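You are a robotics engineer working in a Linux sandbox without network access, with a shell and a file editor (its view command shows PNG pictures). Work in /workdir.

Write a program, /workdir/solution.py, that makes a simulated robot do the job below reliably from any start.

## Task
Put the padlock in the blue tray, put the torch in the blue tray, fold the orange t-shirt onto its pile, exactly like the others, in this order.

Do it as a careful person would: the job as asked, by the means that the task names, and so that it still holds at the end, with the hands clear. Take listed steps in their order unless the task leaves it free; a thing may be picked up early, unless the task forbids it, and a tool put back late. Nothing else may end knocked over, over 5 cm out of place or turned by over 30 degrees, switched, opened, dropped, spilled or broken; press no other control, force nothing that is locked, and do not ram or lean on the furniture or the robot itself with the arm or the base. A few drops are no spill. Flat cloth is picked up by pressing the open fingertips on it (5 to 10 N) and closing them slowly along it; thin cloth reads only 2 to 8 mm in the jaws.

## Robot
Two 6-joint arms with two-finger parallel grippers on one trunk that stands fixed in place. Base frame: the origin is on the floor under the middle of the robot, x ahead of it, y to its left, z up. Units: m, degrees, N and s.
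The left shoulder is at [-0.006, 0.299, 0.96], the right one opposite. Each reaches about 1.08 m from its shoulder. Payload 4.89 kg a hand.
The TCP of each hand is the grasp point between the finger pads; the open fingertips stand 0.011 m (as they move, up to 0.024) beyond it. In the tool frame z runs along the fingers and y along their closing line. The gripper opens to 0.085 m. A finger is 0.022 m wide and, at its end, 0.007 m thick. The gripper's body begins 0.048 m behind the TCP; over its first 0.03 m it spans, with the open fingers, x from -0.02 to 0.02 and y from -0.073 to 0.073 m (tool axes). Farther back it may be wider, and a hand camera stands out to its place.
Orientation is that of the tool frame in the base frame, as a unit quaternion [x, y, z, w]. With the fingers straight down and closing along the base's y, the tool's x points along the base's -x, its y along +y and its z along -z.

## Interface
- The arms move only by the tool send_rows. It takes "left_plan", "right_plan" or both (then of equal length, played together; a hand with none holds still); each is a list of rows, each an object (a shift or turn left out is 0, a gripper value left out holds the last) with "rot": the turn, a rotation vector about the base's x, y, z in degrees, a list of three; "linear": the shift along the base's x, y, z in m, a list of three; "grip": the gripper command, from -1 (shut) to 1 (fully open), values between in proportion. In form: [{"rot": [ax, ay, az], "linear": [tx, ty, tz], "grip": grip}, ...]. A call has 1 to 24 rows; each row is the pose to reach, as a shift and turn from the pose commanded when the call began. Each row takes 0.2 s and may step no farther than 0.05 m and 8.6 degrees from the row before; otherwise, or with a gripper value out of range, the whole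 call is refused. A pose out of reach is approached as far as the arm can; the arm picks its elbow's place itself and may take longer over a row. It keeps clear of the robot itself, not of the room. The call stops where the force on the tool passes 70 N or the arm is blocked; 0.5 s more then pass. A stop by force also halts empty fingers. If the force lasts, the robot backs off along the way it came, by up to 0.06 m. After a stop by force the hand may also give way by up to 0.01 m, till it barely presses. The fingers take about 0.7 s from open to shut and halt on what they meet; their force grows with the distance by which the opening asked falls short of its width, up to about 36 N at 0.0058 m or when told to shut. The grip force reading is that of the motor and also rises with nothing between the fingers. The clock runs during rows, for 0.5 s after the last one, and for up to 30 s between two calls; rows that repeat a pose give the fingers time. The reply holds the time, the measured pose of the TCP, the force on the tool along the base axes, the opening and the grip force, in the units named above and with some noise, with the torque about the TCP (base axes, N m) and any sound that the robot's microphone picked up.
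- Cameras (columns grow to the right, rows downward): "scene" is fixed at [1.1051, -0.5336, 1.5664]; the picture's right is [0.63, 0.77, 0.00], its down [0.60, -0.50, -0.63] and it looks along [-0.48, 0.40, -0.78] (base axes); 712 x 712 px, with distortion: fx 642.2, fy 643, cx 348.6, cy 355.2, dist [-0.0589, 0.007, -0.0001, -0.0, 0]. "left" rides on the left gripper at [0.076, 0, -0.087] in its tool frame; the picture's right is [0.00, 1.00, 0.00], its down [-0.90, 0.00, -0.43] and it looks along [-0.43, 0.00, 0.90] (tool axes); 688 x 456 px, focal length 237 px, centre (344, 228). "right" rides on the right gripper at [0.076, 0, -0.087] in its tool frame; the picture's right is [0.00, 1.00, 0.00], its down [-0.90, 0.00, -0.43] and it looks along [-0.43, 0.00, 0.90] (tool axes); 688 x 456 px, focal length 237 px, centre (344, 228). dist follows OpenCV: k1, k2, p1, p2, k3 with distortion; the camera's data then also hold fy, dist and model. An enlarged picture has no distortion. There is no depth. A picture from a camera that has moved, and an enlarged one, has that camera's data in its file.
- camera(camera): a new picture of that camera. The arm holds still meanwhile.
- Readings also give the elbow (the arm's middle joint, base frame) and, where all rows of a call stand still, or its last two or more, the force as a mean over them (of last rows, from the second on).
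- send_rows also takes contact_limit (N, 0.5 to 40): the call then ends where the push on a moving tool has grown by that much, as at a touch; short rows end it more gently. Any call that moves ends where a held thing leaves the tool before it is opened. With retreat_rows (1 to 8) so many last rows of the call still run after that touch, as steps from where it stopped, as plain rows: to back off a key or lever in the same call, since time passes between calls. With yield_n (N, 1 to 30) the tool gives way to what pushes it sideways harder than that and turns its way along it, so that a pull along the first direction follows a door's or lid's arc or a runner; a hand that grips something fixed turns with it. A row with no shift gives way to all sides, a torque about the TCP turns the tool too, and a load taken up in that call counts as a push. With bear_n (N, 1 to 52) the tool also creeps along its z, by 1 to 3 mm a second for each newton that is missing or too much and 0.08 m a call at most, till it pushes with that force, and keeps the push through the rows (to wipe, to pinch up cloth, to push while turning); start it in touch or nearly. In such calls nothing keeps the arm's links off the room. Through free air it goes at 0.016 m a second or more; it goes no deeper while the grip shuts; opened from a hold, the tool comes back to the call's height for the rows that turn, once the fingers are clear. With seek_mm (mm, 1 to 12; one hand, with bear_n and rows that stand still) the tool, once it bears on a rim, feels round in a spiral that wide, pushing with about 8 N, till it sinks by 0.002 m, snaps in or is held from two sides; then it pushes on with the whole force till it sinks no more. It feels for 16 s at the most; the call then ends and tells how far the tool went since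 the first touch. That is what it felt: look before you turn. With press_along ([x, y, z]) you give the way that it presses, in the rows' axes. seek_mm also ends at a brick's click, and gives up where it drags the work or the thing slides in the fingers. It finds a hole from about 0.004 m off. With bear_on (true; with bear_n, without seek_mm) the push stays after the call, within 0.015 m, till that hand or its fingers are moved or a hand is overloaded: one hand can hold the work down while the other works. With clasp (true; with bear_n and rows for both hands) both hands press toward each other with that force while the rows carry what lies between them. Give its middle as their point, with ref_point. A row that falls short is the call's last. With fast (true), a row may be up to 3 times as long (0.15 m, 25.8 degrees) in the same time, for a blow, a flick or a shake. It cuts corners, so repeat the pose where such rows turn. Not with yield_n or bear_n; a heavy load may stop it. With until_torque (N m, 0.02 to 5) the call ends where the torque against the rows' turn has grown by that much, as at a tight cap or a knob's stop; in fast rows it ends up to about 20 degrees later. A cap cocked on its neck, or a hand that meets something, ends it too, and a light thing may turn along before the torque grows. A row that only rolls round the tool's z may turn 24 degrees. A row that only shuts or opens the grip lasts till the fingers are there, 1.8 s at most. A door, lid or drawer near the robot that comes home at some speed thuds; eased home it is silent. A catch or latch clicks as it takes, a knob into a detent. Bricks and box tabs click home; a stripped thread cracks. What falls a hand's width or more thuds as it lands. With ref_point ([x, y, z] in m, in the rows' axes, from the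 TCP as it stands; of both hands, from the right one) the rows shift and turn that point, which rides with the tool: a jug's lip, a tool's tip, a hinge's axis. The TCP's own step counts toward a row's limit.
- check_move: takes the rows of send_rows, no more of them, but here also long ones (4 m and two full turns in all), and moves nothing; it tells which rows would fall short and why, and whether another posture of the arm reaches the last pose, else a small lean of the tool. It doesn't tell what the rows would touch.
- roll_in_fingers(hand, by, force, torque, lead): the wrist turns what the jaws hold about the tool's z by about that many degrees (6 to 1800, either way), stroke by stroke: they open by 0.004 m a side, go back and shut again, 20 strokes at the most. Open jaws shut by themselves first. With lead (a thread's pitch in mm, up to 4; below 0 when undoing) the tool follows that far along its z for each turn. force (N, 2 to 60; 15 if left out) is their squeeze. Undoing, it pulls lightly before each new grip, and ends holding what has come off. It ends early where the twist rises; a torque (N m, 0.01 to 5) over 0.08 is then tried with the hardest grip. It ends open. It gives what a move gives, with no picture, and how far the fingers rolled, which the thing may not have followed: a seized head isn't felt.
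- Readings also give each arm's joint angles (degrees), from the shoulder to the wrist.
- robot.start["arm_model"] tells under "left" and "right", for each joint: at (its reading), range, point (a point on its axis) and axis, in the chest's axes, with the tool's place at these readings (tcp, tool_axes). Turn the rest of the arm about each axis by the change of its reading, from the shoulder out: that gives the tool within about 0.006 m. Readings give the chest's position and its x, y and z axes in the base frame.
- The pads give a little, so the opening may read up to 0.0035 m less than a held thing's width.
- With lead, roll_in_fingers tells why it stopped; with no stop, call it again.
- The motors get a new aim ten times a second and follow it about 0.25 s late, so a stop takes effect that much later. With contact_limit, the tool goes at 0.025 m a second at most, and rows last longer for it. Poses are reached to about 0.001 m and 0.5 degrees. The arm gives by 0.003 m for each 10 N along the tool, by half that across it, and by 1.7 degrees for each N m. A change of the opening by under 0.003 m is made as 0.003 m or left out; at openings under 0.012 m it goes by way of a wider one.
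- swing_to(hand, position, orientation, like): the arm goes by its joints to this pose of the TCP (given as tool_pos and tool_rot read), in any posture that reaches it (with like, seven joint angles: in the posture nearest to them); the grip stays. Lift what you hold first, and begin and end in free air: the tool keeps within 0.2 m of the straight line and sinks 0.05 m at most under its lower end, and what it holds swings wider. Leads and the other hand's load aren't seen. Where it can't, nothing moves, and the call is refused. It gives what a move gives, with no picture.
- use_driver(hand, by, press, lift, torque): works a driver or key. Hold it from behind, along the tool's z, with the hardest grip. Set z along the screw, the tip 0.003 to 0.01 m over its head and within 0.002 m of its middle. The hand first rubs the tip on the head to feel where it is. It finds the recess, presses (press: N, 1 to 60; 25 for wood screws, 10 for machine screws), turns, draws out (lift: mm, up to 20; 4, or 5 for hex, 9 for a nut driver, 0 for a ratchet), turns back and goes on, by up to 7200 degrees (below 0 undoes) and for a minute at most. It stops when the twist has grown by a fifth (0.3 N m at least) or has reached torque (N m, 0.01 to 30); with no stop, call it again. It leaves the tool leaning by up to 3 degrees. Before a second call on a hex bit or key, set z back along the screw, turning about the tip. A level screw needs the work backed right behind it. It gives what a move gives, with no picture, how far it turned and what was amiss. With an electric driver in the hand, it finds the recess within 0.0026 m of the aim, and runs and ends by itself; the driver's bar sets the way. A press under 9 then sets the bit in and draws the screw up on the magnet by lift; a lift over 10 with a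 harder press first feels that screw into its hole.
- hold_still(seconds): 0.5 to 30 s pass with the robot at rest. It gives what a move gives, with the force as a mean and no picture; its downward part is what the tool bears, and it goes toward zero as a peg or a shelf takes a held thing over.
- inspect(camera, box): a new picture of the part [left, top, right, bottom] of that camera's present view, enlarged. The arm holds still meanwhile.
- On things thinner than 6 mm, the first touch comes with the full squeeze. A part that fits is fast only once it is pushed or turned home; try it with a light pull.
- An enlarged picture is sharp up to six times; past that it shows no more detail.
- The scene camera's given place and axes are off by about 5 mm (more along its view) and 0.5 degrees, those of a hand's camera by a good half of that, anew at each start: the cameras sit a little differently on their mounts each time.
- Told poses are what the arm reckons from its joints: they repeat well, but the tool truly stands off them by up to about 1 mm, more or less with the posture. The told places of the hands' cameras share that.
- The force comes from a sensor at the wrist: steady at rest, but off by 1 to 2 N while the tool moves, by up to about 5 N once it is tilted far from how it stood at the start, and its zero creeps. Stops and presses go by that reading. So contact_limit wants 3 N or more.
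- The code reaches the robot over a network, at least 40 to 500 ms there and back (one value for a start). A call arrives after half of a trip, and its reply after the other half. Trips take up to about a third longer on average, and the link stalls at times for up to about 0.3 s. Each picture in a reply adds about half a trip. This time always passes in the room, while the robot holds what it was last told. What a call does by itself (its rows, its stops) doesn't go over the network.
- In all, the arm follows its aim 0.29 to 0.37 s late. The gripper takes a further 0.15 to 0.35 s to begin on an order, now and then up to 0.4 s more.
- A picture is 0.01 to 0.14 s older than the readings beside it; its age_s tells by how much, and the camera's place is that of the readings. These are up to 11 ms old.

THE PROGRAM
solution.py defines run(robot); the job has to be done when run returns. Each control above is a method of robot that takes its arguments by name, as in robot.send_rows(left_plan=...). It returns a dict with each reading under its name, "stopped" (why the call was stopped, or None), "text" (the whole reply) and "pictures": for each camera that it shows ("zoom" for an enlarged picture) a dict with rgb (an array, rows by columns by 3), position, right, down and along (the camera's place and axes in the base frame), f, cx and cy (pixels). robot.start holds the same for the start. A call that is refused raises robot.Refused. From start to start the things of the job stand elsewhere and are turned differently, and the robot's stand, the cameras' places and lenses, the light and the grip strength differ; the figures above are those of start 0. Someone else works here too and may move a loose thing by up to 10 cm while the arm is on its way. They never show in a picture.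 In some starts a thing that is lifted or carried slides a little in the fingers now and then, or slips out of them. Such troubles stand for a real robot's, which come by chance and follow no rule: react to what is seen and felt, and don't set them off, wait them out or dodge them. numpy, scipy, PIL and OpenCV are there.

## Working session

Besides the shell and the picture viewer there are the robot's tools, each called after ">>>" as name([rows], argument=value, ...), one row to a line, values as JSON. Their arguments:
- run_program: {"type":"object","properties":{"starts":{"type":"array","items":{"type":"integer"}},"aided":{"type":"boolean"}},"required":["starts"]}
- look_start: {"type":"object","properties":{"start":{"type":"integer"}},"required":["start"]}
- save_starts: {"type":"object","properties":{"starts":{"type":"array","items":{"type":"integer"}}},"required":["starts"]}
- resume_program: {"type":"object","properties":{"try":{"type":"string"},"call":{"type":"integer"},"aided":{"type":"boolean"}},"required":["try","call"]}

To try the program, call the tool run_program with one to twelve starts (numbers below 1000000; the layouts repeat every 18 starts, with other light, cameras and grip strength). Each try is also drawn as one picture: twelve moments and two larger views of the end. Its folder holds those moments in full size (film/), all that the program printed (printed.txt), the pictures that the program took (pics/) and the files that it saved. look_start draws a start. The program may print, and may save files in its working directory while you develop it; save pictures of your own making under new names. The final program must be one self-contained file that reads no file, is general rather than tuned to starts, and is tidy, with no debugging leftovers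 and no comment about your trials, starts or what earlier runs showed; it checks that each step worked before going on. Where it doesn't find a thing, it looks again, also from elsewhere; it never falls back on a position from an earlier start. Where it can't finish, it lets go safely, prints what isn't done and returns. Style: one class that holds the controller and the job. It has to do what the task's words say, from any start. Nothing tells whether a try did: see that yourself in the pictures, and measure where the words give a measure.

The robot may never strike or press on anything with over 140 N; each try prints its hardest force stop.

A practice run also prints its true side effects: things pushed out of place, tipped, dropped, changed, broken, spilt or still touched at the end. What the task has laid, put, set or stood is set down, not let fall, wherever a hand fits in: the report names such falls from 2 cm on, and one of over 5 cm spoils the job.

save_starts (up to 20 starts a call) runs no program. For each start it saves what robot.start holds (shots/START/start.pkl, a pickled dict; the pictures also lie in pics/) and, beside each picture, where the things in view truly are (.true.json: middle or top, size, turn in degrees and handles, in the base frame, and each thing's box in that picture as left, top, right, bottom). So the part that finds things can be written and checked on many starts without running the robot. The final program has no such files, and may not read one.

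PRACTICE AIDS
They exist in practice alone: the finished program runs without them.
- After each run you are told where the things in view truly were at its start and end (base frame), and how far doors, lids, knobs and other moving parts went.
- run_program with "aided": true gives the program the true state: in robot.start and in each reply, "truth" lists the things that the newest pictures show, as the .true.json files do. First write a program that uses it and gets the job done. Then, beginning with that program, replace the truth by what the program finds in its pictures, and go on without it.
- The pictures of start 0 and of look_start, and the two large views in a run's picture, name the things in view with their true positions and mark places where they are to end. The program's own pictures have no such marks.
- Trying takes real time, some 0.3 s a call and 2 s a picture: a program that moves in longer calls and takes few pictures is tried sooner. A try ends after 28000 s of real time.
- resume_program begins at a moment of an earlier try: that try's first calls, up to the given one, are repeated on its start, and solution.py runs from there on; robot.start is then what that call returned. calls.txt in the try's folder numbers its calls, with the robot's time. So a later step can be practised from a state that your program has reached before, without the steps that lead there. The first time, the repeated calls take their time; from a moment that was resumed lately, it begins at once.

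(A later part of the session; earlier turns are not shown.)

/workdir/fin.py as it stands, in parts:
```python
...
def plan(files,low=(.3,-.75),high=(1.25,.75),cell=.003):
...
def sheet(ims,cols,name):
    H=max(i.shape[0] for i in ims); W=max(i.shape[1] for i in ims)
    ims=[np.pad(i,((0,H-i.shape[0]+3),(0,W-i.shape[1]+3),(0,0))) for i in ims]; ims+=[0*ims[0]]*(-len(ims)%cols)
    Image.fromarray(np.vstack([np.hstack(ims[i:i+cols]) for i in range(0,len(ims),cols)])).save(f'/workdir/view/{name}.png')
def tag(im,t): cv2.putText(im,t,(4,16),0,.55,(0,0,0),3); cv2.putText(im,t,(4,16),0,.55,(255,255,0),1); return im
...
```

```bash
cd /workdir && sed -n 338,495p core.py; cat fake.py t1.py; cat /tmp/f.py
```

```text
def find_left_end(picture, edge, tray):
    """The y at which the table ends beyond the tray."""
    y = tray["middle"][1]
    view = plan_view(picture, (edge + 0.03, y + 0.1), (edge + 0.45, y + 0.75), 0.0025)
    grey = np.log(channels(view)[1] + 8)
    step = np.zeros_like(grey)
    step[:, 2:-2] = np.clip(grey[:, 4:] - grey[:, :-4], -0.15, 0.15)
    profile = np.abs((step * shrunk(view["seen"], 3)).mean(axis=0))
    return float(view["y"][0, np.argmax(profile > 0.6 * profile.max())])


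class Job:
    def __init__(self, robot):
        self.robot = robot
        self.now = robot.start
        self.edge = None
        self.tray = None
        self.pile = None

    # ------------------------------------------------------------ moving

    def position(self, hand):
        return np.array(self.now[hand + "_tool_pos"])

    def rotation(self, hand):
        return Rot.from_quat(self.now[hand + "_tool_rot"])

    def opening(self, hand):
        return self.now[hand + "_gripper_width"]

    def force(self, hand):
        return np.array(self.now.get(hand + "_mean force", self.now[hand + "_contact_force"]))

    def send(self, **plan):
        self.now = self.robot.send_rows(**plan)
        return self.now["stopped"]

    def move(self, step=0.048, rest=0, **ways):
        """Goes through waypoints (position, rotation, opening); None keeps a value. Returns why it stopped."""
        options = {key: ways.pop(key) for key in list(ways) if key not in HANDS}
        ways = {hand: way if isinstance(way, list) else [way] for hand, way in ways.items()}
        turn = 8.2
        if step > 0.05:
            options["fast"] = True
            turn = min(22.0, 200 * step)
        poses = {hand: [(self.position(hand), self.rotation(hand), None)] for hand in ways}
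        for index in range(max(map(len, ways.values()))):
            legs, count = {}, 1
            for hand, way in ways.items():
                position, rotation, opening = (*(way[index] if index < len(way) else ()), None, None, None)[:3]
                start, facing = poses[hand][-1][:2]
                position = start if position is None else np.array(position, float)
                first, last = attitude(hand, start, facing), attitude(hand, position, facing if rotation is None else rotation)
                probe = from_attitude(np.linspace(first, last, 9))
                legs[hand] = (start, position, first, last, opening)
                count = max(count, int(np.ceil(np.linalg.norm(position - start) / step)),
                            int(np.ceil(8 * np.degrees((probe[1:] * probe[:-1].inv()).magnitude().max()) / turn)))
            for hand, (start, position, first, last, opening) in legs.items():
                poses[hand] += [(start + (position - start) * share, from_attitude(first + (last - first) * share), opening)
                                for share in np.arange(1, count + 1) / count]
        return self.play({hand: way[1:] + [(*way[-1][:2], None)] * rest for hand, way in poses.items()}, options)

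    def play(self, poses, options):
        total = len(next(iter(poses.values())))
        origin = {hand: (self.position(hand), self.rotation(hand)) for hand in poses}
        for first in range(0, total, 24):
            plan = {}
            for hand in poses:
                start, facing = origin[hand]
                rows = plan[hand + "_plan"] = []
                for position, rotation, opening in poses[hand][first:first + 24]:
                    rows.append({"linear": (position - start).tolist(),
                                 "rot": (rotation * facing.inv()).as_rotvec(degrees=True).tolist()})
                    if opening is not None:
                        rows[-1]["grip"] = float(np.clip(2 * opening / OPEN - 1, -1, 1))
                    origin[hand] = (position, rotation)
            if self.send(**plan, **options):
                break
        return self.now["stopped"]

    def travel(self, **goals):
        return self.move(0.1, **goals)

    def twist(self, hand):
        return attitude(hand, self.position(hand), self.rotation(hand))[2]

    def grip(self, hand, opening):
        return self.move(**{hand: (None, None, opening)})

    # ------------------------------------------------------------ looking

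    def picture(self, camera):
        picture = dict(self.robot.camera(camera=camera)["pictures"][camera])
        if camera in HANDS:
            clear = np.ones(picture["rgb"].shape[:2], np.uint8)
            if self.opening(camera) > OPEN - 0.006:
                mirrored = np.array([clear.shape[1], 0]) + FINGER_OUTLINE * (-1, 1)
                cv2.fillPoly(clear, [FINGER_OUTLINE], 0)
                cv2.fillPoly(clear, [mirrored], 0)
            else:
                clear[232:] = 0
            picture["clear"] = clear
        return picture

    def viewpoint(self, hand, spot, height, yaw=0.0):
        """A pose that holds the hand's camera as nearly as it can straight over the spot."""
        away = unit(at(spot, 0) - at(shoulder(hand), 0))
        for back in np.arange(0, 0.7, 0.02):
            camera = at(spot, TABLE + height) - back * away
            slant = np.degrees(np.arctan2(back * away @ toward(yaw), height))
            for extra in (-8, -3):
                rotation = turned(yaw, slant + extra)
                position = camera - rotation.apply([0.076, 0, -0.087])
                if reachable(hand, position, rotation, 18):
                    return position, rotation, OPEN
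        raise Setback("no place to look from")

    def park(self, hand):
        return np.array([0.5, 0.55 * SIDE[hand], 1.2]), turned(0, 10), OPEN

    def survey(self):
        """Finds the table's edge, the tray and the pile from above."""
        self.travel(**{hand: (np.array([0.6, y, 1.33]), turned(0, 8), OPEN)
                       for hand, y in (("left", 0.3), ("right", -0.5))})
        pictures = {hand: self.picture(hand) for hand in HANDS}
        self.edge = find_near_edge([plan_view(pictures[hand], (0.36, y - 0.4), (0.76, y + 0.4), 0.0025)
                                    for hand, y in (("left", 0.1), ("right", -0.4))])
        return pictures

    # ------------------------------------------------------------ padlock and torch

    def nearer_hand(self, spot):
        return "left" if spot[1] > -0.12 else "right"

    def search(self, finder, pictures=()):
        """Runs a finder over the table on the given pictures, then on new ones from other places."""
        low, high = (self.edge - 0.02, -1.1), (self.edge + 0.6, 0.95)
        for picture in pictures:
            found = finder(picture, low, high, 0.002)
            if found:
                return found
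        for hand, y in (("left", 0.3), ("left", 0.6), ("left", 0.0), ("right", -0.3), ("right", -0.7)):
            self.travel(**{hand: self.viewpoint(hand, (self.edge + 0.2, y), 0.45), OTHER[hand]: self.park(OTHER[hand])})
            found = finder(self.picture(hand), low, high, 0.002) or finder(self.picture("scene"), low, high, 0.002)
            if found:
                return found
        return None

    def look_closely(self, hand, finder, rough, height):
        """Looks from straight above, again while the thing is not under the camera."""
        for _ in range(3):
            self.travel(**{hand: self.viewpoint(hand, rough["middle"], height)})
            found = finder(self.picture(hand), rough["middle"] - 0.22, rough["middle"] + 0.22, 0.001)
            if found is None:
                raise Setback("lost sight of it")
            if gap(found["middle"], rough["middle"]) < 0.03:
                break
"""kinematic dry run of motion plans: no physics"""
import sys; sys.path.insert(0,'/workdir')
from core import *
class Fake:
    def __init__(s):
        s.p={'left':np.array([.5,.55,1.2]),'right':np.array([.5,-.55,1.2])}; s.R={h:turned(0,10) for h in HANDS}; s.w={h:OPEN for h in HANDS}; s.t=0; s.warn=[]; s.start=s.state(); s.minclear=9
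    def state(s):
        o={'stopped':None,'text':'','time_s':s.t}
        for h in HANDS: o.update({h+'_tool_pos':s.p[h].tolist(),h+'_tool_rot':s.R[h].as_quat().tolist(),h+'_gripper_width':max(s.w[h],.003),h+'_contact_force':[0,0,0]})
        return o
    def send_rows(s,**k):
        base={h:(s.p[h],s.R[h]) for h in HANDS}; n=max(len(k.get(h+'_plan',[])) for h in HANDS); assert n<=24
        import traceback
        who=[f.name for f in traceback.extract_stack() if f.name not in('<module>','send','play','move','send_rows','travel','haul','haul_pair')][-1]
        for i in range(n):
            for h in HANDS:
                if h+'_plan' not in k: continue
                r=k[h+'_plan'][i]; p=base[h][0]+r['linear']; R=Rot.from_rotvec(r['rot'],degrees=True)*base[h][1]; m=3 if k.get('fast') else 1
                assert np.linalg.norm(p-s.p[h])<=.05*m+1e-6 and np.degrees((R*s.R[h].inv()).magnitude())<=8.6*m,'step'
                s.p[h],s.R[h]=p,R
                if 'grip' in r: s.w[h]=(r['grip']+1)/2*OPEN
                if not reachable(h,p,R,2): s.warn.append((who,h,p.round(2).tolist(),None if joints(h,p,R) is None else joints(h,p,R).round().tolist()))
            c=clearance(s.p,s.R)
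            if c<0.02: s.warn.append((who,'clear',round(c,3),s.p['left'].round(2).tolist(),s.p['right'].round(2).tolist()))
        s.t+=n*.2+.9
        return s.state()
def chain(h,p,R):
    q=joints(h,p,R)
    if q is None: return None
    side=SIDE[h]; sw=np.radians(-side*q[0]); o=np.array([np.cos(sw),np.sin(sw),0]); sd=np.array([-o[1],o[0],0]); l,e=np.radians(q[1:3])
    sh=shoulder(h); el=sh+.425*(o*np.sin(l)+UP*np.cos(l)); w1=el+.392*(o*np.sin(l+e)+UP*np.cos(l+e)); a=R.apply(UP); w=p-.242*a
    w2=w1-side*.134*sd
    return [(sh-side*.137*sd,el-side*.137*sd,.06),(el-side*.137*sd,el,.06),(el,w1,.05),(w1,w2,.05),(w2,w,.05),(w,p-.06*a,.05),(p-.06*a,p+.02*a,.03),(p+R.apply([.076,0,-.087]),p+R.apply([.03,0,-.1]),.03)]
def clearance(P,R):
    A,B=chain('left',P['left'],R['left']),chain('right',P['right'],R['right'])
    if A is None or B is None: return 9
    t=np.linspace(0,1,8)[:,None]
    pa=np.vstack([a+(b-a)*t for a,b,r in A]); ra=np.repeat([r for *_,r in A],8); pb=np.vstack([a+(b-a)*t for a,b,r in B]); rb=np.repeat([r for *_,r in B],8)
    return (np.linalg.norm(pa[:,None]-pb[None],axis=2)-ra[:,None]-rb[None]).min()
LAY={0:(.6,0.,(.84,-.91),10),1:(.5,.3,(.76,-.56),20),10:(.45,.3,(.78,-.46),-10),13:(.45,.15,(.78,-.68),-5),14:(.6,.4,(.95,-.4),5),15:(.6,.4,(.83,-.55),5),16:(.6,.5,(.92,-.39),-5),2:(.5,.2,(.75,-.74),15),4:(.55,.15,(.88,-.72),20),6:(.55,.15,(.83,-.78),-5),9:(.55,.4,(.82,-.4),15),8:(.45,.15,(.68,-.68),-5),17:(.55,.5,(.86,-.31),5),12:(.45,.45,(.73,-.52),20)}
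def setup(x,no):
    e,ty,pm,py=LAY[no]; x.edge=e; x.tray=dict(middle=np.array([e+.27,ty]),yaw=90.,length=.17,width=.13); x.pile=dict(middle=np.array(pm),yaw=float(py),length=.35,width=.28); x.end=ty+.345
from core import *
import geo, json, glob, re
def lp(f):
    p=geo.loadpic(f)
    for k in ('position','right','down','along'): p[k]=np.array(p[k])
    if 'scene' not in f:
        clear=np.ones((456,688),np.uint8); cv2.fillPoly(clear,[FINGER_OUTLINE],0); cv2.fillPoly(clear,[np.array([688,0])+FINGER_OUTLINE*(-1,1)],0); p['clear']=clear
    return p
if __name__=='__main__':
  for s in [0,1,2,4,6,7,9,10,13,14,15,16]:
    T={}
    for c in ['scene','left','right']:
        for th in json.load(open(f'shots/{s}/pics/000_{c}.true.json'))['things']: T[th['name']]=th
    out=[]
    for f in sorted(glob.glob(f'runs/005_start{s}/pics/*left.png'))[1:9]:
        p=lp(f); o=''
        for n in ('padlock','torch'):
            t=T[n]['centre']; near=p['position'][2]<1.15
            r=find_thing(p,n,np.array(t[:2])-.22,np.array(t[:2])+.22,.001) if near else find_thing(p,n,(0.45,-1.1),(1.1,.95),.002)
            if n=='padlock': t=np.array(t)-.015*toward(T[n]['yaw']+90)
            o+='-' if r is None else f"{gap(r['middle'],t)*1000:.0f}/{wrap(r['yaw']-T[n]['yaw']-90,360 if n=='padlock' else 180):.0f}"
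            o+=','
        out.append(o)
    print(s,*out,sep=' | ')
import sys; sys.path.insert(0,'/workdir')
import os,time; os.chdir('/tmp')
from fake import *
import core, solution
core.refit_tray=lambda p,t:t
class Y(solution.X):
    def picture(s,c): return None
    def say(s,*a): pass
    def cloth_view(s,*a,**k):
        c=np.array([s.edge+.28,s.low+.3]); return dict(shirt=dict(mask=np.array([True])),x=c[:1],y=c[1:])
    def pinch_tip(s,h,v,d):
        tip=(s.position(h)+s.rotation(h).apply([.076,0,-.087]))[:2]; tip[0]=s.edge+.1
        s.pinch(**{h:pinch_pose(h,tip,heading(d)+90,.045)})
    def stretch(s,m): return super().stretch(.77 if m>.8 else .55)
for no in LAY:
    f=Fake(); x=Y(f); x.no=no; setup(x,no); x.make_room(); t=f.t; t0=time.process_time()
    try: x.cloth()
    except Setback as e: print('SB',e)
    print(no,'c %.2f'%x.centre,'t',round(f.t-t),'cpu %.1f'%(time.process_time()-t0),len(f.warn),f.warn[:3])
```

```bash
cd /workdir && python3 fin.py 007 a 1 10 14 20 22 27 49 52 59 62 35 && ls runs/007_start14 runs/007_start14/pics && cat runs/007_start14/log.txt | tail -40 && tail -30 runs/007_start14/calls.txt
```

```text
runs/007_start14:
calls.txt
film
film.png
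log.txt
pics
printed.txt
solution.py

runs/007_start14/pics:
000_left.json
000_left.png
000_right.json
000_right.png
000_scene.json
000_scene.png
002_left.json
002_left.png
003_right.json
003_right.png
005_left.json
005_left.png
008_left.json
008_left.png
010_left.json
010_left.png
018_left.json
018_left.png
023_left.json
023_left.png
025_left.json
025_left.png
028_left.json
028_left.png
030_left.json
030_left.png
037_left.json
037_left.png
042_left.json
042_left.png
049_left.json
049_left.png
051_right.json
051_right.png
057_left.json
057_left.png
063_right.json
063_right.png
069_left.json
069_left.png
077_left.json
077_left.png
083_scene.json
083_scene.png
087_left.json
087_left.png
088_right.json
088_right.png
   pic 042_left.png put_in_tray<rigid [[0.803, -0.02, 0.742], [0.923, -0.089, 0.741], [0.81, -0.15, 0.743], [0.877, -0.009, 0.741]] [1.045, -0.162, 0.749] 0.13
[   80] t=45.6 slide_tray<make_room n=4 | l [0.868, 0.484, 0.846] F[0.8, 0.2, -0.9] w30.0
[   84] t=47.9 slide_tray<make_room n=3 | l [0.869, 0.485, 0.787] F[0.0, 0.5, 0.4] w2.7
[   92] t=51.9 slide_tray<make_room n=14 | l [0.869, 0.729, 0.845] F[0.0, -0.1, -0.8] w30.0
[   93] t=53.5 slide_tray<make_room n=2 | l [0.905, 0.634, 0.952] F[-0.3, 0.2, 0.0] w85.2
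   pic 049_left.png slide_tray<make_room [[0.803, -0.02, 0.742], [0.923, -0.089, 0.741], [0.81, -0.15, 0.743], [0.877, -0.009, 0.741]] [1.045, -0.162, 0.749] 0.13
yc 0.14471951271368455 edge 0.5950000000000002 -0.24528048728631546 0.5619999389648385
[   98] t=55.8 take_heap<cloth n=6 | l [0.5, 0.55, 1.2] F[0.6, -0.4, 0.3] w85.2 | r [0.779, -0.035, 1.165] F[0.3, 0.7, -1.1] w85.2
   pic 051_right.png take_heap<cloth [[0.803, -0.02, 0.742], [0.923, -0.089, 0.741], [0.81, -0.15, 0.743], [0.877, -0.009, 0.741]] [1.045, -0.162, 0.749] 0.13
[  178] t=60.4 take_heap<cloth n=11 | r [0.899, -0.105, 0.835] F[-0.2, -0.2, -0.0] w5.7
[  339] t=66.7 haul<take_lowest<cloth n=24 | l [0.629, 0.333, 1.087] F[0.1, 0.0, 0.4] w85.2 | r [0.863, -0.293, 1.021] F[0.3, 0.6, -1.2] w4.8
[  386] t=69.3 haul<take_lowest<cloth n=5 | l [0.735, 0.044, 1.003] F[0.6, 0.6, -0.1] w85.2 | r [0.885, -0.341, 1.021] F[-0.1, 0.9, -1.1] w4.8
   pic 057_left.png take_lowest<cloth [[0.774, -0.298, 0.742], [0.908, -0.337, 0.788], [0.815, -0.197, 0.743], [0.675, -0.097, 0.741]] [0.859, -0.033, 0.747] 0.23
[  461] t=73.1 pinch<pinch_tip<take_lowest n=12 | l [0.76, -0.003, 0.768] F[1.7, 0.3, 6.6] w6.0
[  587] t=79.4 haul<take_lowest<cloth n=24 | l [0.839, 0.391, 1.215] F[0.2, 0.0, -0.9] w3.3 | r [0.683, -0.127, 1.045] F[-0.2, -0.1, 0.2] w85.2
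[  607] t=80.7 haul<take_lowest<cloth n=3 | l [0.848, 0.416, 1.216] F[0.6, -0.8, -1.2] w3.3 | r [0.736, 0.016, 1.003] F[0.0, 0.8, -0.2] w85.2
   pic 063_right.png take_lowest<cloth [[0.755, 0.208, 0.742], [0.833, -0.043, 0.742], [0.817, 0.314, 0.741], [0.802, 0.371, 1.07]] [0.8, 0.443, 1.013] 0.23
[  666] t=84.8 pinch<pinch_tip<take_lowest n=12 | r [0.837, -0.024, 0.767] F[-0.5, 0.4, 4.1] w3.3
[  793] t=90.4 haul<take_lowest<cloth n=24 | l [0.708, 0.114, 1.024] F[0.5, -0.3, -0.6] w84.9 | r [0.88, -0.331, 1.258] F[1.2, 1.0, -4.0] w3.3
[  826] t=92.3 haul<take_lowest<cloth n=2 | l [0.735, 0.046, 1.004] F[0.4, 0.2, 0.0] w84.9 | r [0.885, -0.342, 1.258] F[0.7, 1.2, -3.8] w3.3
   pic 069_left.png take_lowest<cloth [[0.89, -0.413, 0.86], [0.884, -0.354, 1.23], [0.877, -0.225, 0.741], [0.751, 0.092, 0.746]] [0.772, -0.068, 0.743] 0.21
[  869] t=95.2 pinch<pinch_tip<take_lowest n=11 | l [0.755, 0.074, 0.766] F[-0.6, -0.6, 6.1] w3.9
[  918] t=98.2 haul<haul_pair<cloth n=11 | l [0.625, 0.465, 1.297] F[0.4, -0.3, -1.4] w3.9 | r [0.625, -0.175, 1.3] F[0.4, 0.4, -1.4] w3.3
[  970] t=101.9 stretch<cloth n=3 | l [0.626, 0.531, 1.297] F[-0.1, -2.3, -1.0] w3.9 | r [0.625, -0.241, 1.301] F[-0.1, 2.2, -0.8] w3.3
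     !! ["stopped in row 3 (left hand): the force on the tool changed by as much as was asked; the commanded pose now lies on the row's line, as far along as the tool got"]
DIAG 0.7717110534390446
[ 1015] t=104.3 haul<haul_pair<cloth n=9 | l [0.989, 0.52, 0.962] F[-0.3, -1.6, 0.9] w3.9 | r [0.989, -0.231, 0.963] F[0.6, 1.8, -1.8] w3.3
[ 1101] t=109.0 cloth n=10 | l [0.812, 0.115, 1.1] F[0.0, 0.1, -0.3] w85.2
   pic 077_left.png cloth [[0.877, 0.027, 0.746], [0.987, -0.242, 0.932], [0.689, 0.031, 0.743], [0.989, 0.458, 0.763]] [0.87, 0.344, 0.742] 0.49
[ 1175] t=113.5 pinch<pinch_tip<cloth n=13 | l [0.708, 0.02, 0.766] F[0.4, -0.5, 3.8] w3.6
S2 [0.689 0.01 ]
[ 1258] t=116.9 haul<haul_pair<cloth n=13 | l [0.594, 0.355, 1.448] F[0.4, 0.0, -0.5] w3.6 | r [0.595, -0.065, 1.45] F[0.7, 1.1, -3.3] w3.3
[ 1317] t=121.0 stretch<cloth n=4 | l [0.595, 0.432, 1.447] F[-0.3, -3.0, -1.0] w3.6 | r [0.596, -0.143, 1.451] F[0.7, 3.3, -3.0] w3.3
     !! ["stopped in row 3 (left hand): the force on the tool changed by as much as was asked; the commanded pose now lies on the row's line, as far along as the tool got"]
SIDE 0.575016808449979
   pic 083_scene.png cloth [[0.576, -0.129, 1.094], [0.594, -0.148, 1.423], [0.592, 0.437, 1.42], [0.617, 0.191, 0.786]] [0.622, 0.417, 1.08] 0.11
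[ 1387] t=125.0 haul<haul_pair<cloth n=16 | l [1.023, 0.424, 0.79] F[-0.7, -2.3, -0.6] w3.6 | r [0.975, -0.134, 0.789] F[0.3, 3.0, -2.0] w3.3
[ 1412] t=128.2 cloth n=6 | l [0.843, 0.352, 1.156] F[0.2, -0.2, -0.2] w84.9 | r [0.825, -0.106, 1.169] F[0.0, 0.5, -1.0] w84.9
   pic 087_left.png cloth [[0.701, -0.221, 0.744], [0.987, -0.1, 0.771], [1.034, 0.435, 0.759], [0.589, 0.241, 0.55]] [0.717, 0.453, 0.742] 0.78
   pic 088_right.png cloth [[0.701, -0.221, 0.744], [0.987, -0.1, 0.771], [1.034, 0.435, 0.759], [0.589, 0.241, 0.55]] [0.717, 0.453, 0.742] 0.78
39 53.5 s send_rows
40 53.6 s camera
41 55.8 s send_rows
42 55.9 s camera
43 60.4 s send_rows
44 66.7 s send_rows
45 69.3 s send_rows
46 69.3 s camera
47 73.1 s send_rows
48 79.4 s send_rows
49 80.7 s send_rows
50 80.8 s camera
51 84.8 s send_rows
52 90.4 s send_rows
53 92.3 s send_rows
54 92.3 s camera
55 95.2 s send_rows
56 98.2 s send_rows
57 101.9 s send_rows
58 104.3 s send_rows
59 109.0 s send_rows
60 109.1 s camera
61 113.5 s send_rows
62 116.9 s send_rows
63 121.0 s send_rows
64 121.1 s camera
65 125.0 s send_rows
66 128.2 s send_rows
67 128.2 s camera
68 128.3 s camera
```

View /workdir/view/a.png

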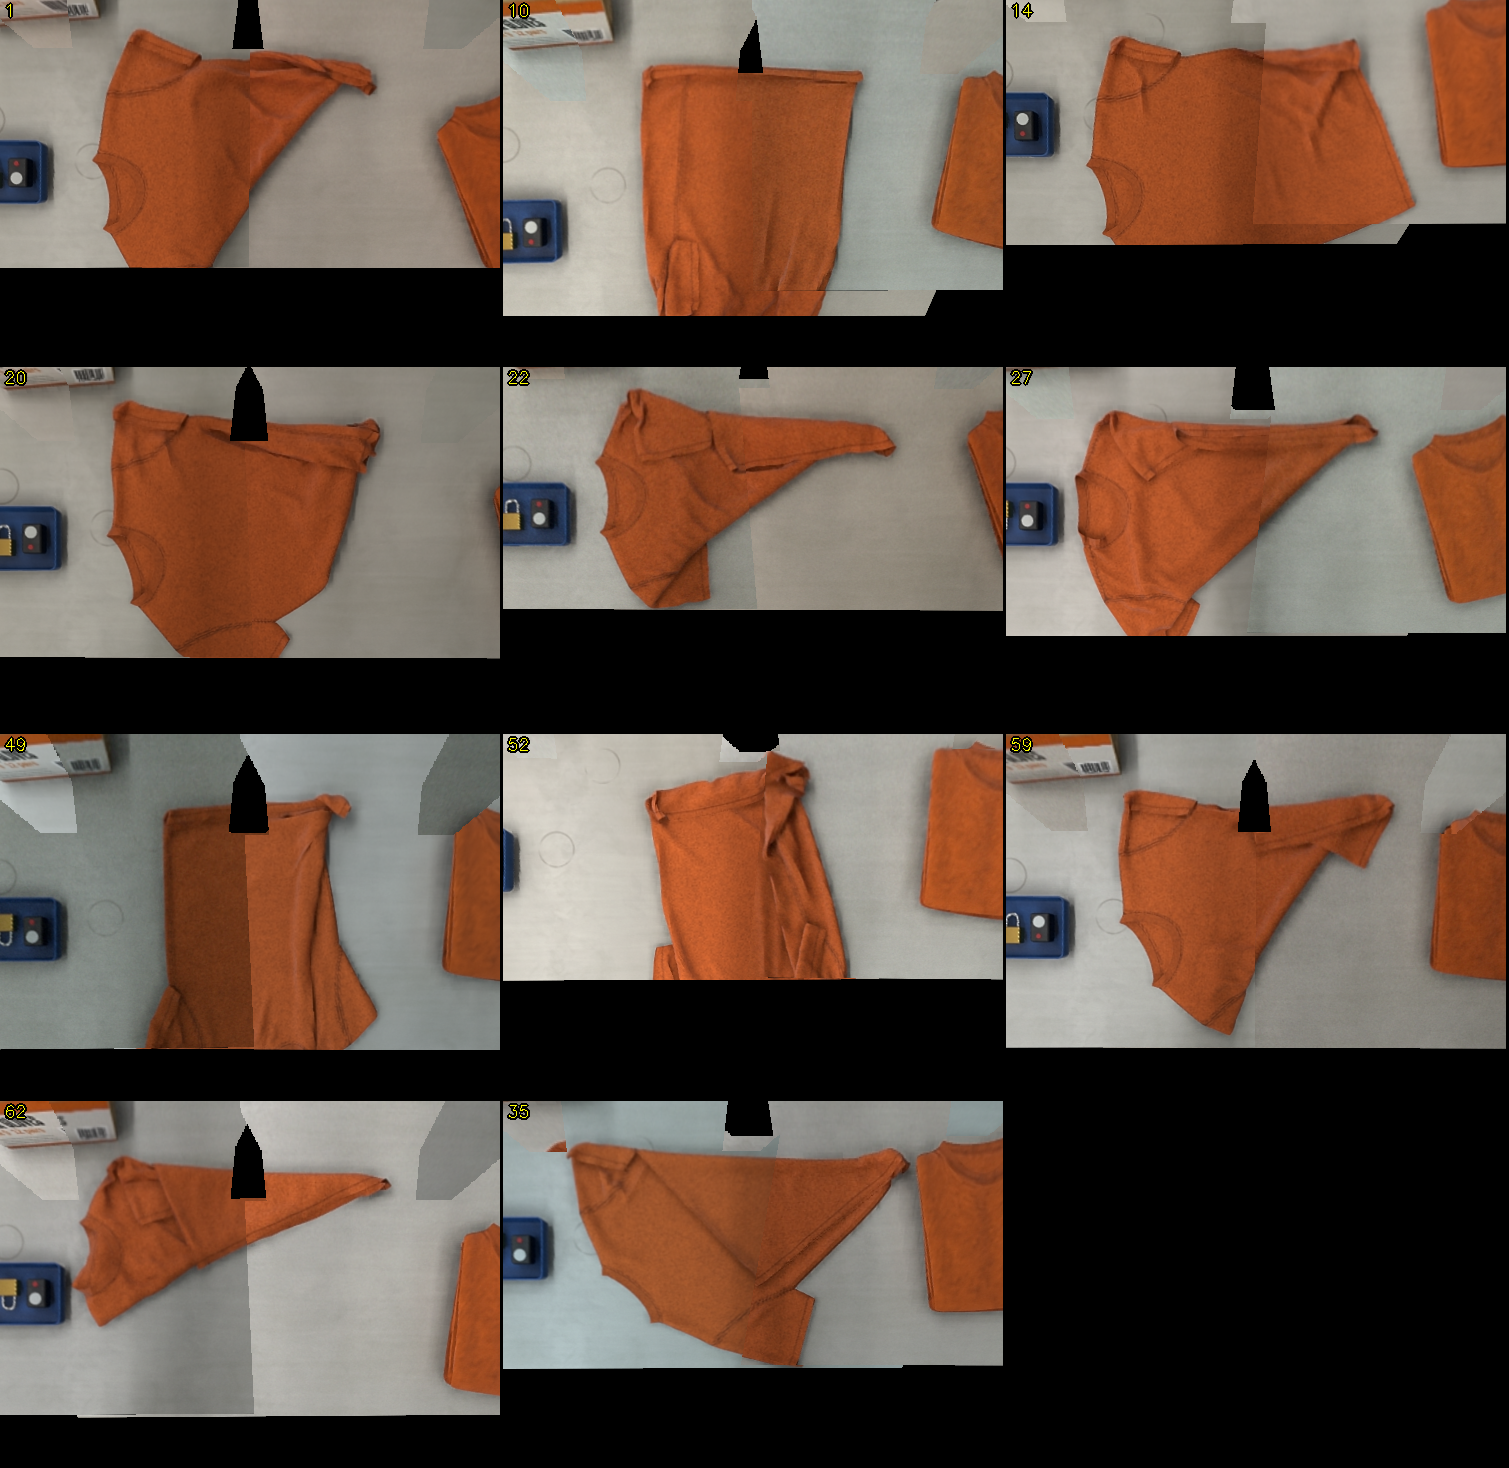

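```bash
cd /workdir && cat > /tmp/d.py <<'E'
import sys; sys.path.insert(0,'/workdir')
from fin import *
ims=[]
for s in (1,10,14,20,22,27,35,49,52,59,62):
    L=open(f'runs/007_start{s}/log.txt').read().split('\n')
    l=[x for x in L if re.match(r'   pic \d+_left.png cloth',x)][0]
    f=f'runs/007_start{s}/pics/'+l.split()[1]; print(s,l[20:],[x for x in L if x.startswith(('DIAG','yc'))])
    c=lp(f)['position'][1]
    ims.append(tag(plan([f],(.35,c-.55),(1.15,c+.55),.0022),str(s)))
sheet(ims,3,'a')
fs=[f'runs/007_start14/pics/{n}.png' for n in('087_left','088_right')]
Image.fromarray(plan(fs,(.55,-.3),(1.1,.55),.0007)).save('view/b.png')
E
python3 /tmp/d.py
```

```text
1 cloth [[0.697, -0.097, 0.751], [0.977, -0.366, 0.796], [0.659, -0.009, 0.745], [0.913, 0.381, 0.755]] [0.866, 0.3, 0.742] 0.54 ['yc 0.01641049199201927 edge 0.5025000000000002 -0.37358950800798074 0.45700000000000013', 'DIAG 0.7400131890716544']
10 cloth [[0.669, -0.074, 0.742], [0.885, -0.229, 0.771], [0.81, 0.182, 0.755], [0.751, 0.377, 0.746]] [0.999, 0.384, 0.758] 0.54 ['yc 0.09326151651342196 edge 0.45000000000000007 -0.29673848348657805 0.5084904814272158', 'DIAG 0.7539056041707078']
14 cloth [[0.877, 0.027, 0.746], [0.987, -0.242, 0.932], [0.689, 0.031, 0.743], [0.989, 0.458, 0.763]] [0.87, 0.344, 0.742] 0.49 ['yc 0.14471951271368455 edge 0.5950000000000002 -0.24528048728631546 0.5619999389648385', 'DIAG 0.7717110534390446']
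20 cloth [[0.826, -0.221, 0.755], [0.962, -0.398, 0.797], [0.805, 0.114, 0.745], [1.011, 0.27, 0.756]] [1.041, 0.26, 0.75] 0.36 ['yc -0.05350001525878878 edge 0.5000000000000001 -0.5594770514265893 0.3564999847412112', 'DIAG 0.6785021296945205']
22 cloth [[0.807, -0.261, 0.742], [0.999, -0.434, 0.864], [0.726, -0.105, 0.744], [0.978, 0.237, 0.748]] [0.955, 0.18, 0.742] 0.42 ['yc -0.09199999999999975 edge 0.5525000000000002 -0.5235895080079808 0.3180000000000002', 'DIAG 0.7002103541079637']
27 cloth [[0.8, 0.06, 0.75], [0.966, -0.202, 0.823], [0.691, 0.12, 0.748], [0.99, 0.485, 0.772]] [0.88, 0.428, 0.742] 0.52 ['yc 0.14549996948241667 edge 0.5475000000000001 -0.2044770514265893 0.5554999694824166', 'DIAG 0.7477313488145325']
35 cloth [[0.73, 0.097, 0.742], [1.018, -0.099, 0.851], [0.779, 0.27, 0.741], [0.911, 0.54, 0.741]] [1.034, 0.53, 0.742] 0.41 ['yc 0.23749999999999488 edge 0.5500000000000002 -0.15028048728631538 0.6474999999999949', 'DIAG 0.7019137482625625']
49 cloth [[0.937, -0.47, 0.823], [0.659, -0.287, 0.742], [0.774, 0.206, 0.743], [0.718, -0.035, 0.744]] [0.976, 0.217, 0.754] 0.52 ['yc -0.11249999999999977 edge 0.45000000000000007 -0.5252804872863154 0.2975000000000002', 'DIAG 0.7225056816385599']
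52 cloth [[0.916, -0.151, 0.742], [1.045, -0.18, 0.929], [0.897, 0.224, 0.741], [0.887, 0.349, 0.747]] [0.988, 0.45, 0.782] 0.25 ['yc 0.15471951271368456 edge 0.5950000000000002 -0.23528048728631545 0.6494999999999949', 'DIAG 0.6719064964710492']
59 cloth [[0.738, -0.211, 0.742], [0.894, -0.393, 0.742], [0.628, 0.062, 0.741], [0.848, 0.297, 0.747]] [0.912, 0.297, 0.742] 0.53 ['yc -0.0030804443359372935 edge 0.45250000000000007 -0.37528048728631547 0.4069195556640627', 'DIAG 0.6792097540524576']
62 cloth [[0.607, -0.181, 0.742], [0.939, -0.475, 0.823], [0.664, -0.068, 0.748], [0.851, 0.239, 0.759]] [0.884, 0.225, 0.742] 0.53 ['yc -0.09949999999999981 edge 0.45250000000000007 -0.5202804872863154 0.31050000000000016', 'DIAG 0.7598105882389373']
```

View /workdir/view/a.png

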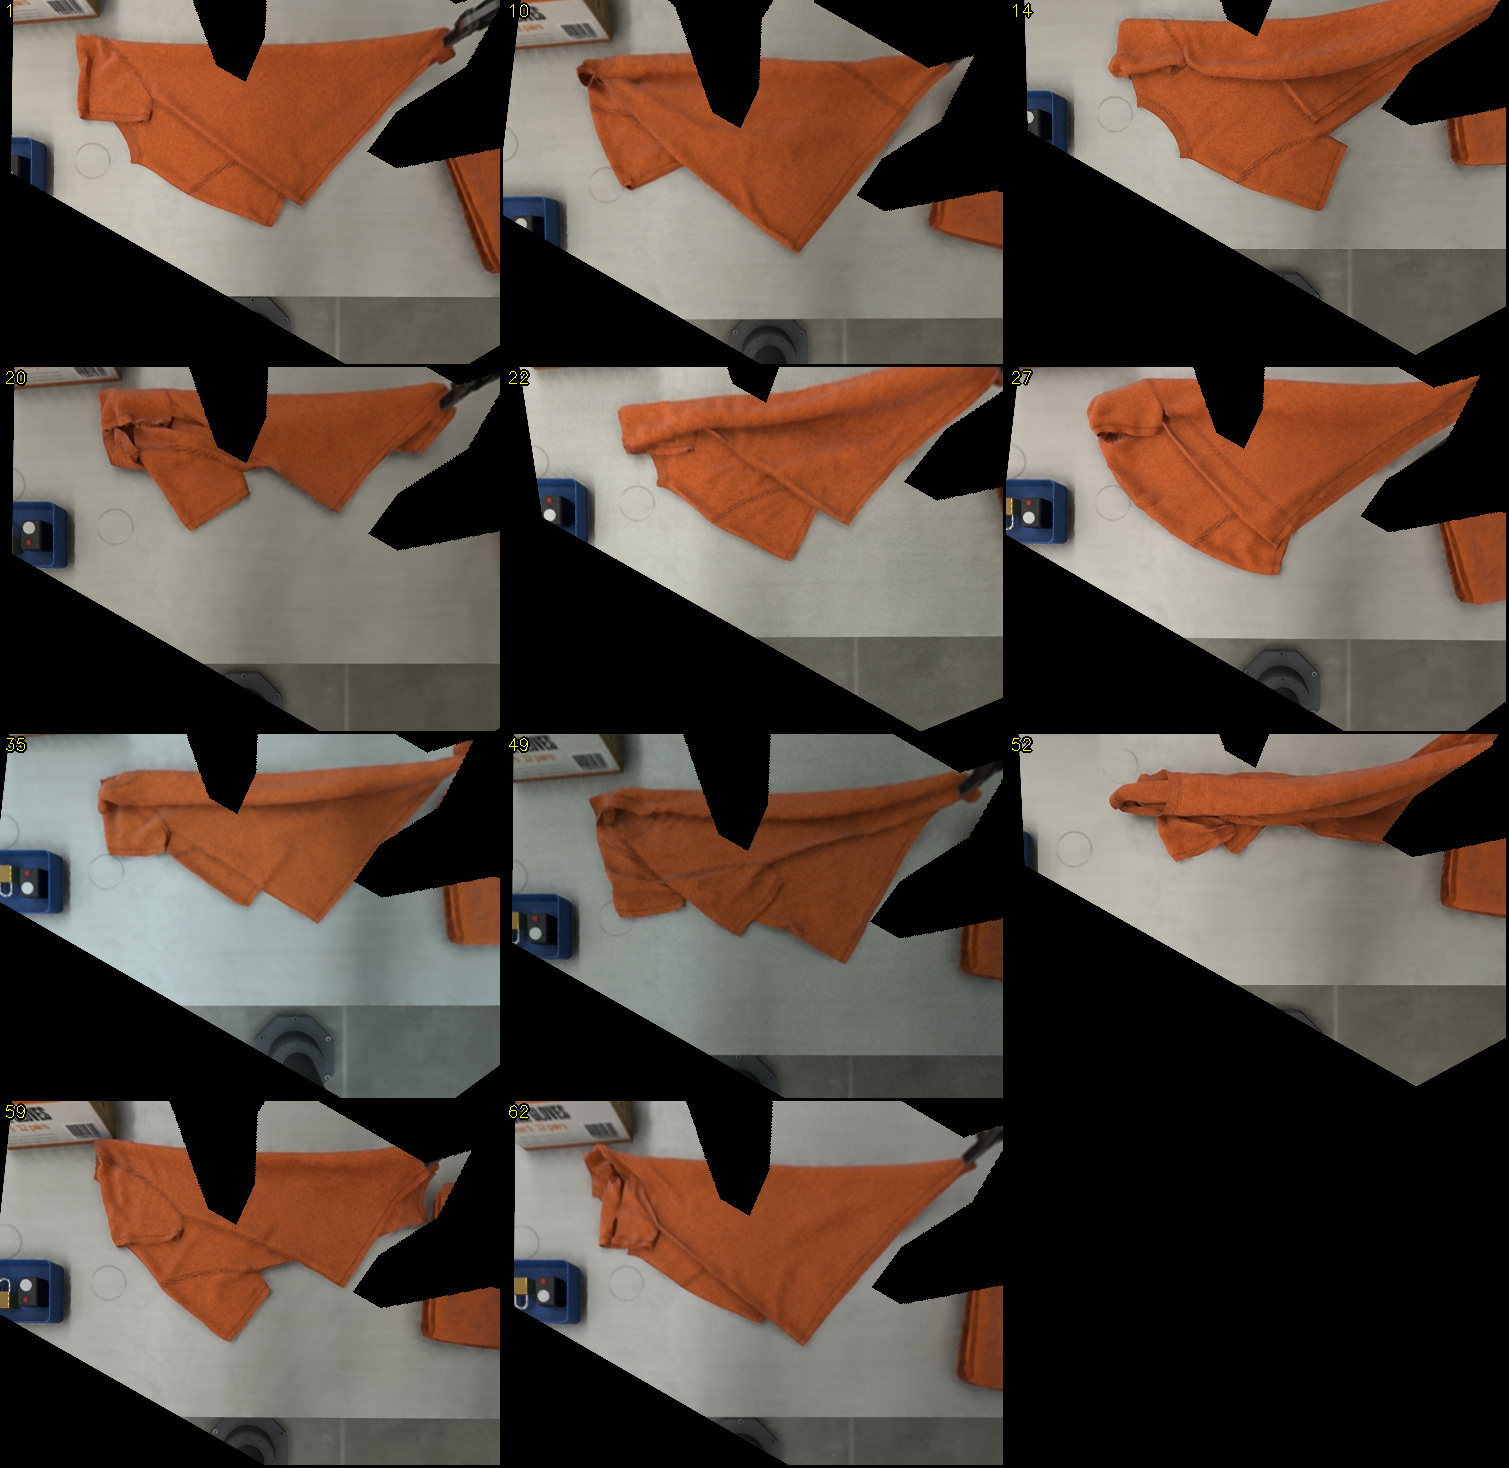

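```bash
cd /workdir && cat > /tmp/d.py <<'E'
import sys; sys.path.insert(0,'/workdir')
from fin import *
def grid(fs,low,high,cell=.0008):
    im=plan(fs,low,high,cell); H,W=im.shape[:2]
    for x in np.arange(np.ceil(low[0]*20)/20,high[0],.05):
        r=int(H-1-(x-low[0])/cell); cv2.putText(im,f'{x:.2f}',(0,r),0,.4,(255,255,0),1)
        for y in np.arange(np.ceil(low[1]*20)/20,high[1],.05):
            c=int(W-1-(y-low[1])/cell); cv2.circle(im,(c,r),1,(0,255,255),-1); cv2.putText(im,f'{y:.2f}',(c-12,12),0,.4,(255,255,0),1)
    return im
a=grid(['runs/007_start14/pics/077_left.png'],(.62,-.1),(1.08,.52))
b=grid(['runs/007_start14/pics/087_left.png'],(.57,.0),(1.08,.55))
import glob
c=grid([sorted(glob.glob('runs/007_start20/pics/*left.png'))[-1]],(.5,-.2),(1.05,.35))
d=grid([sorted(glob.glob('runs/007_start35/pics/*left.png'))[-1]],(.55,.1),(1.05,.7))
sheet([a,b,c,d],2,'a')
E
python3 /tmp/d.py; for s in 10 49; do ls runs/007_start$s/film; done
```

```text
00_0s.png
01_10s.png
02_22s.png
03_34s.png
04_46s.png
05_63s.png
06_77s.png
07_89s.png
08_100s.png
09_115s.png
10_125s.png
11_134s.png
00_0s.png
01_14s.png
02_26s.png
03_45s.png
04_55s.png
05_67s.png
06_82s.png
07_95s.png
08_107s.png
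09_131s.png
10_140s.png
11_149s.png
```

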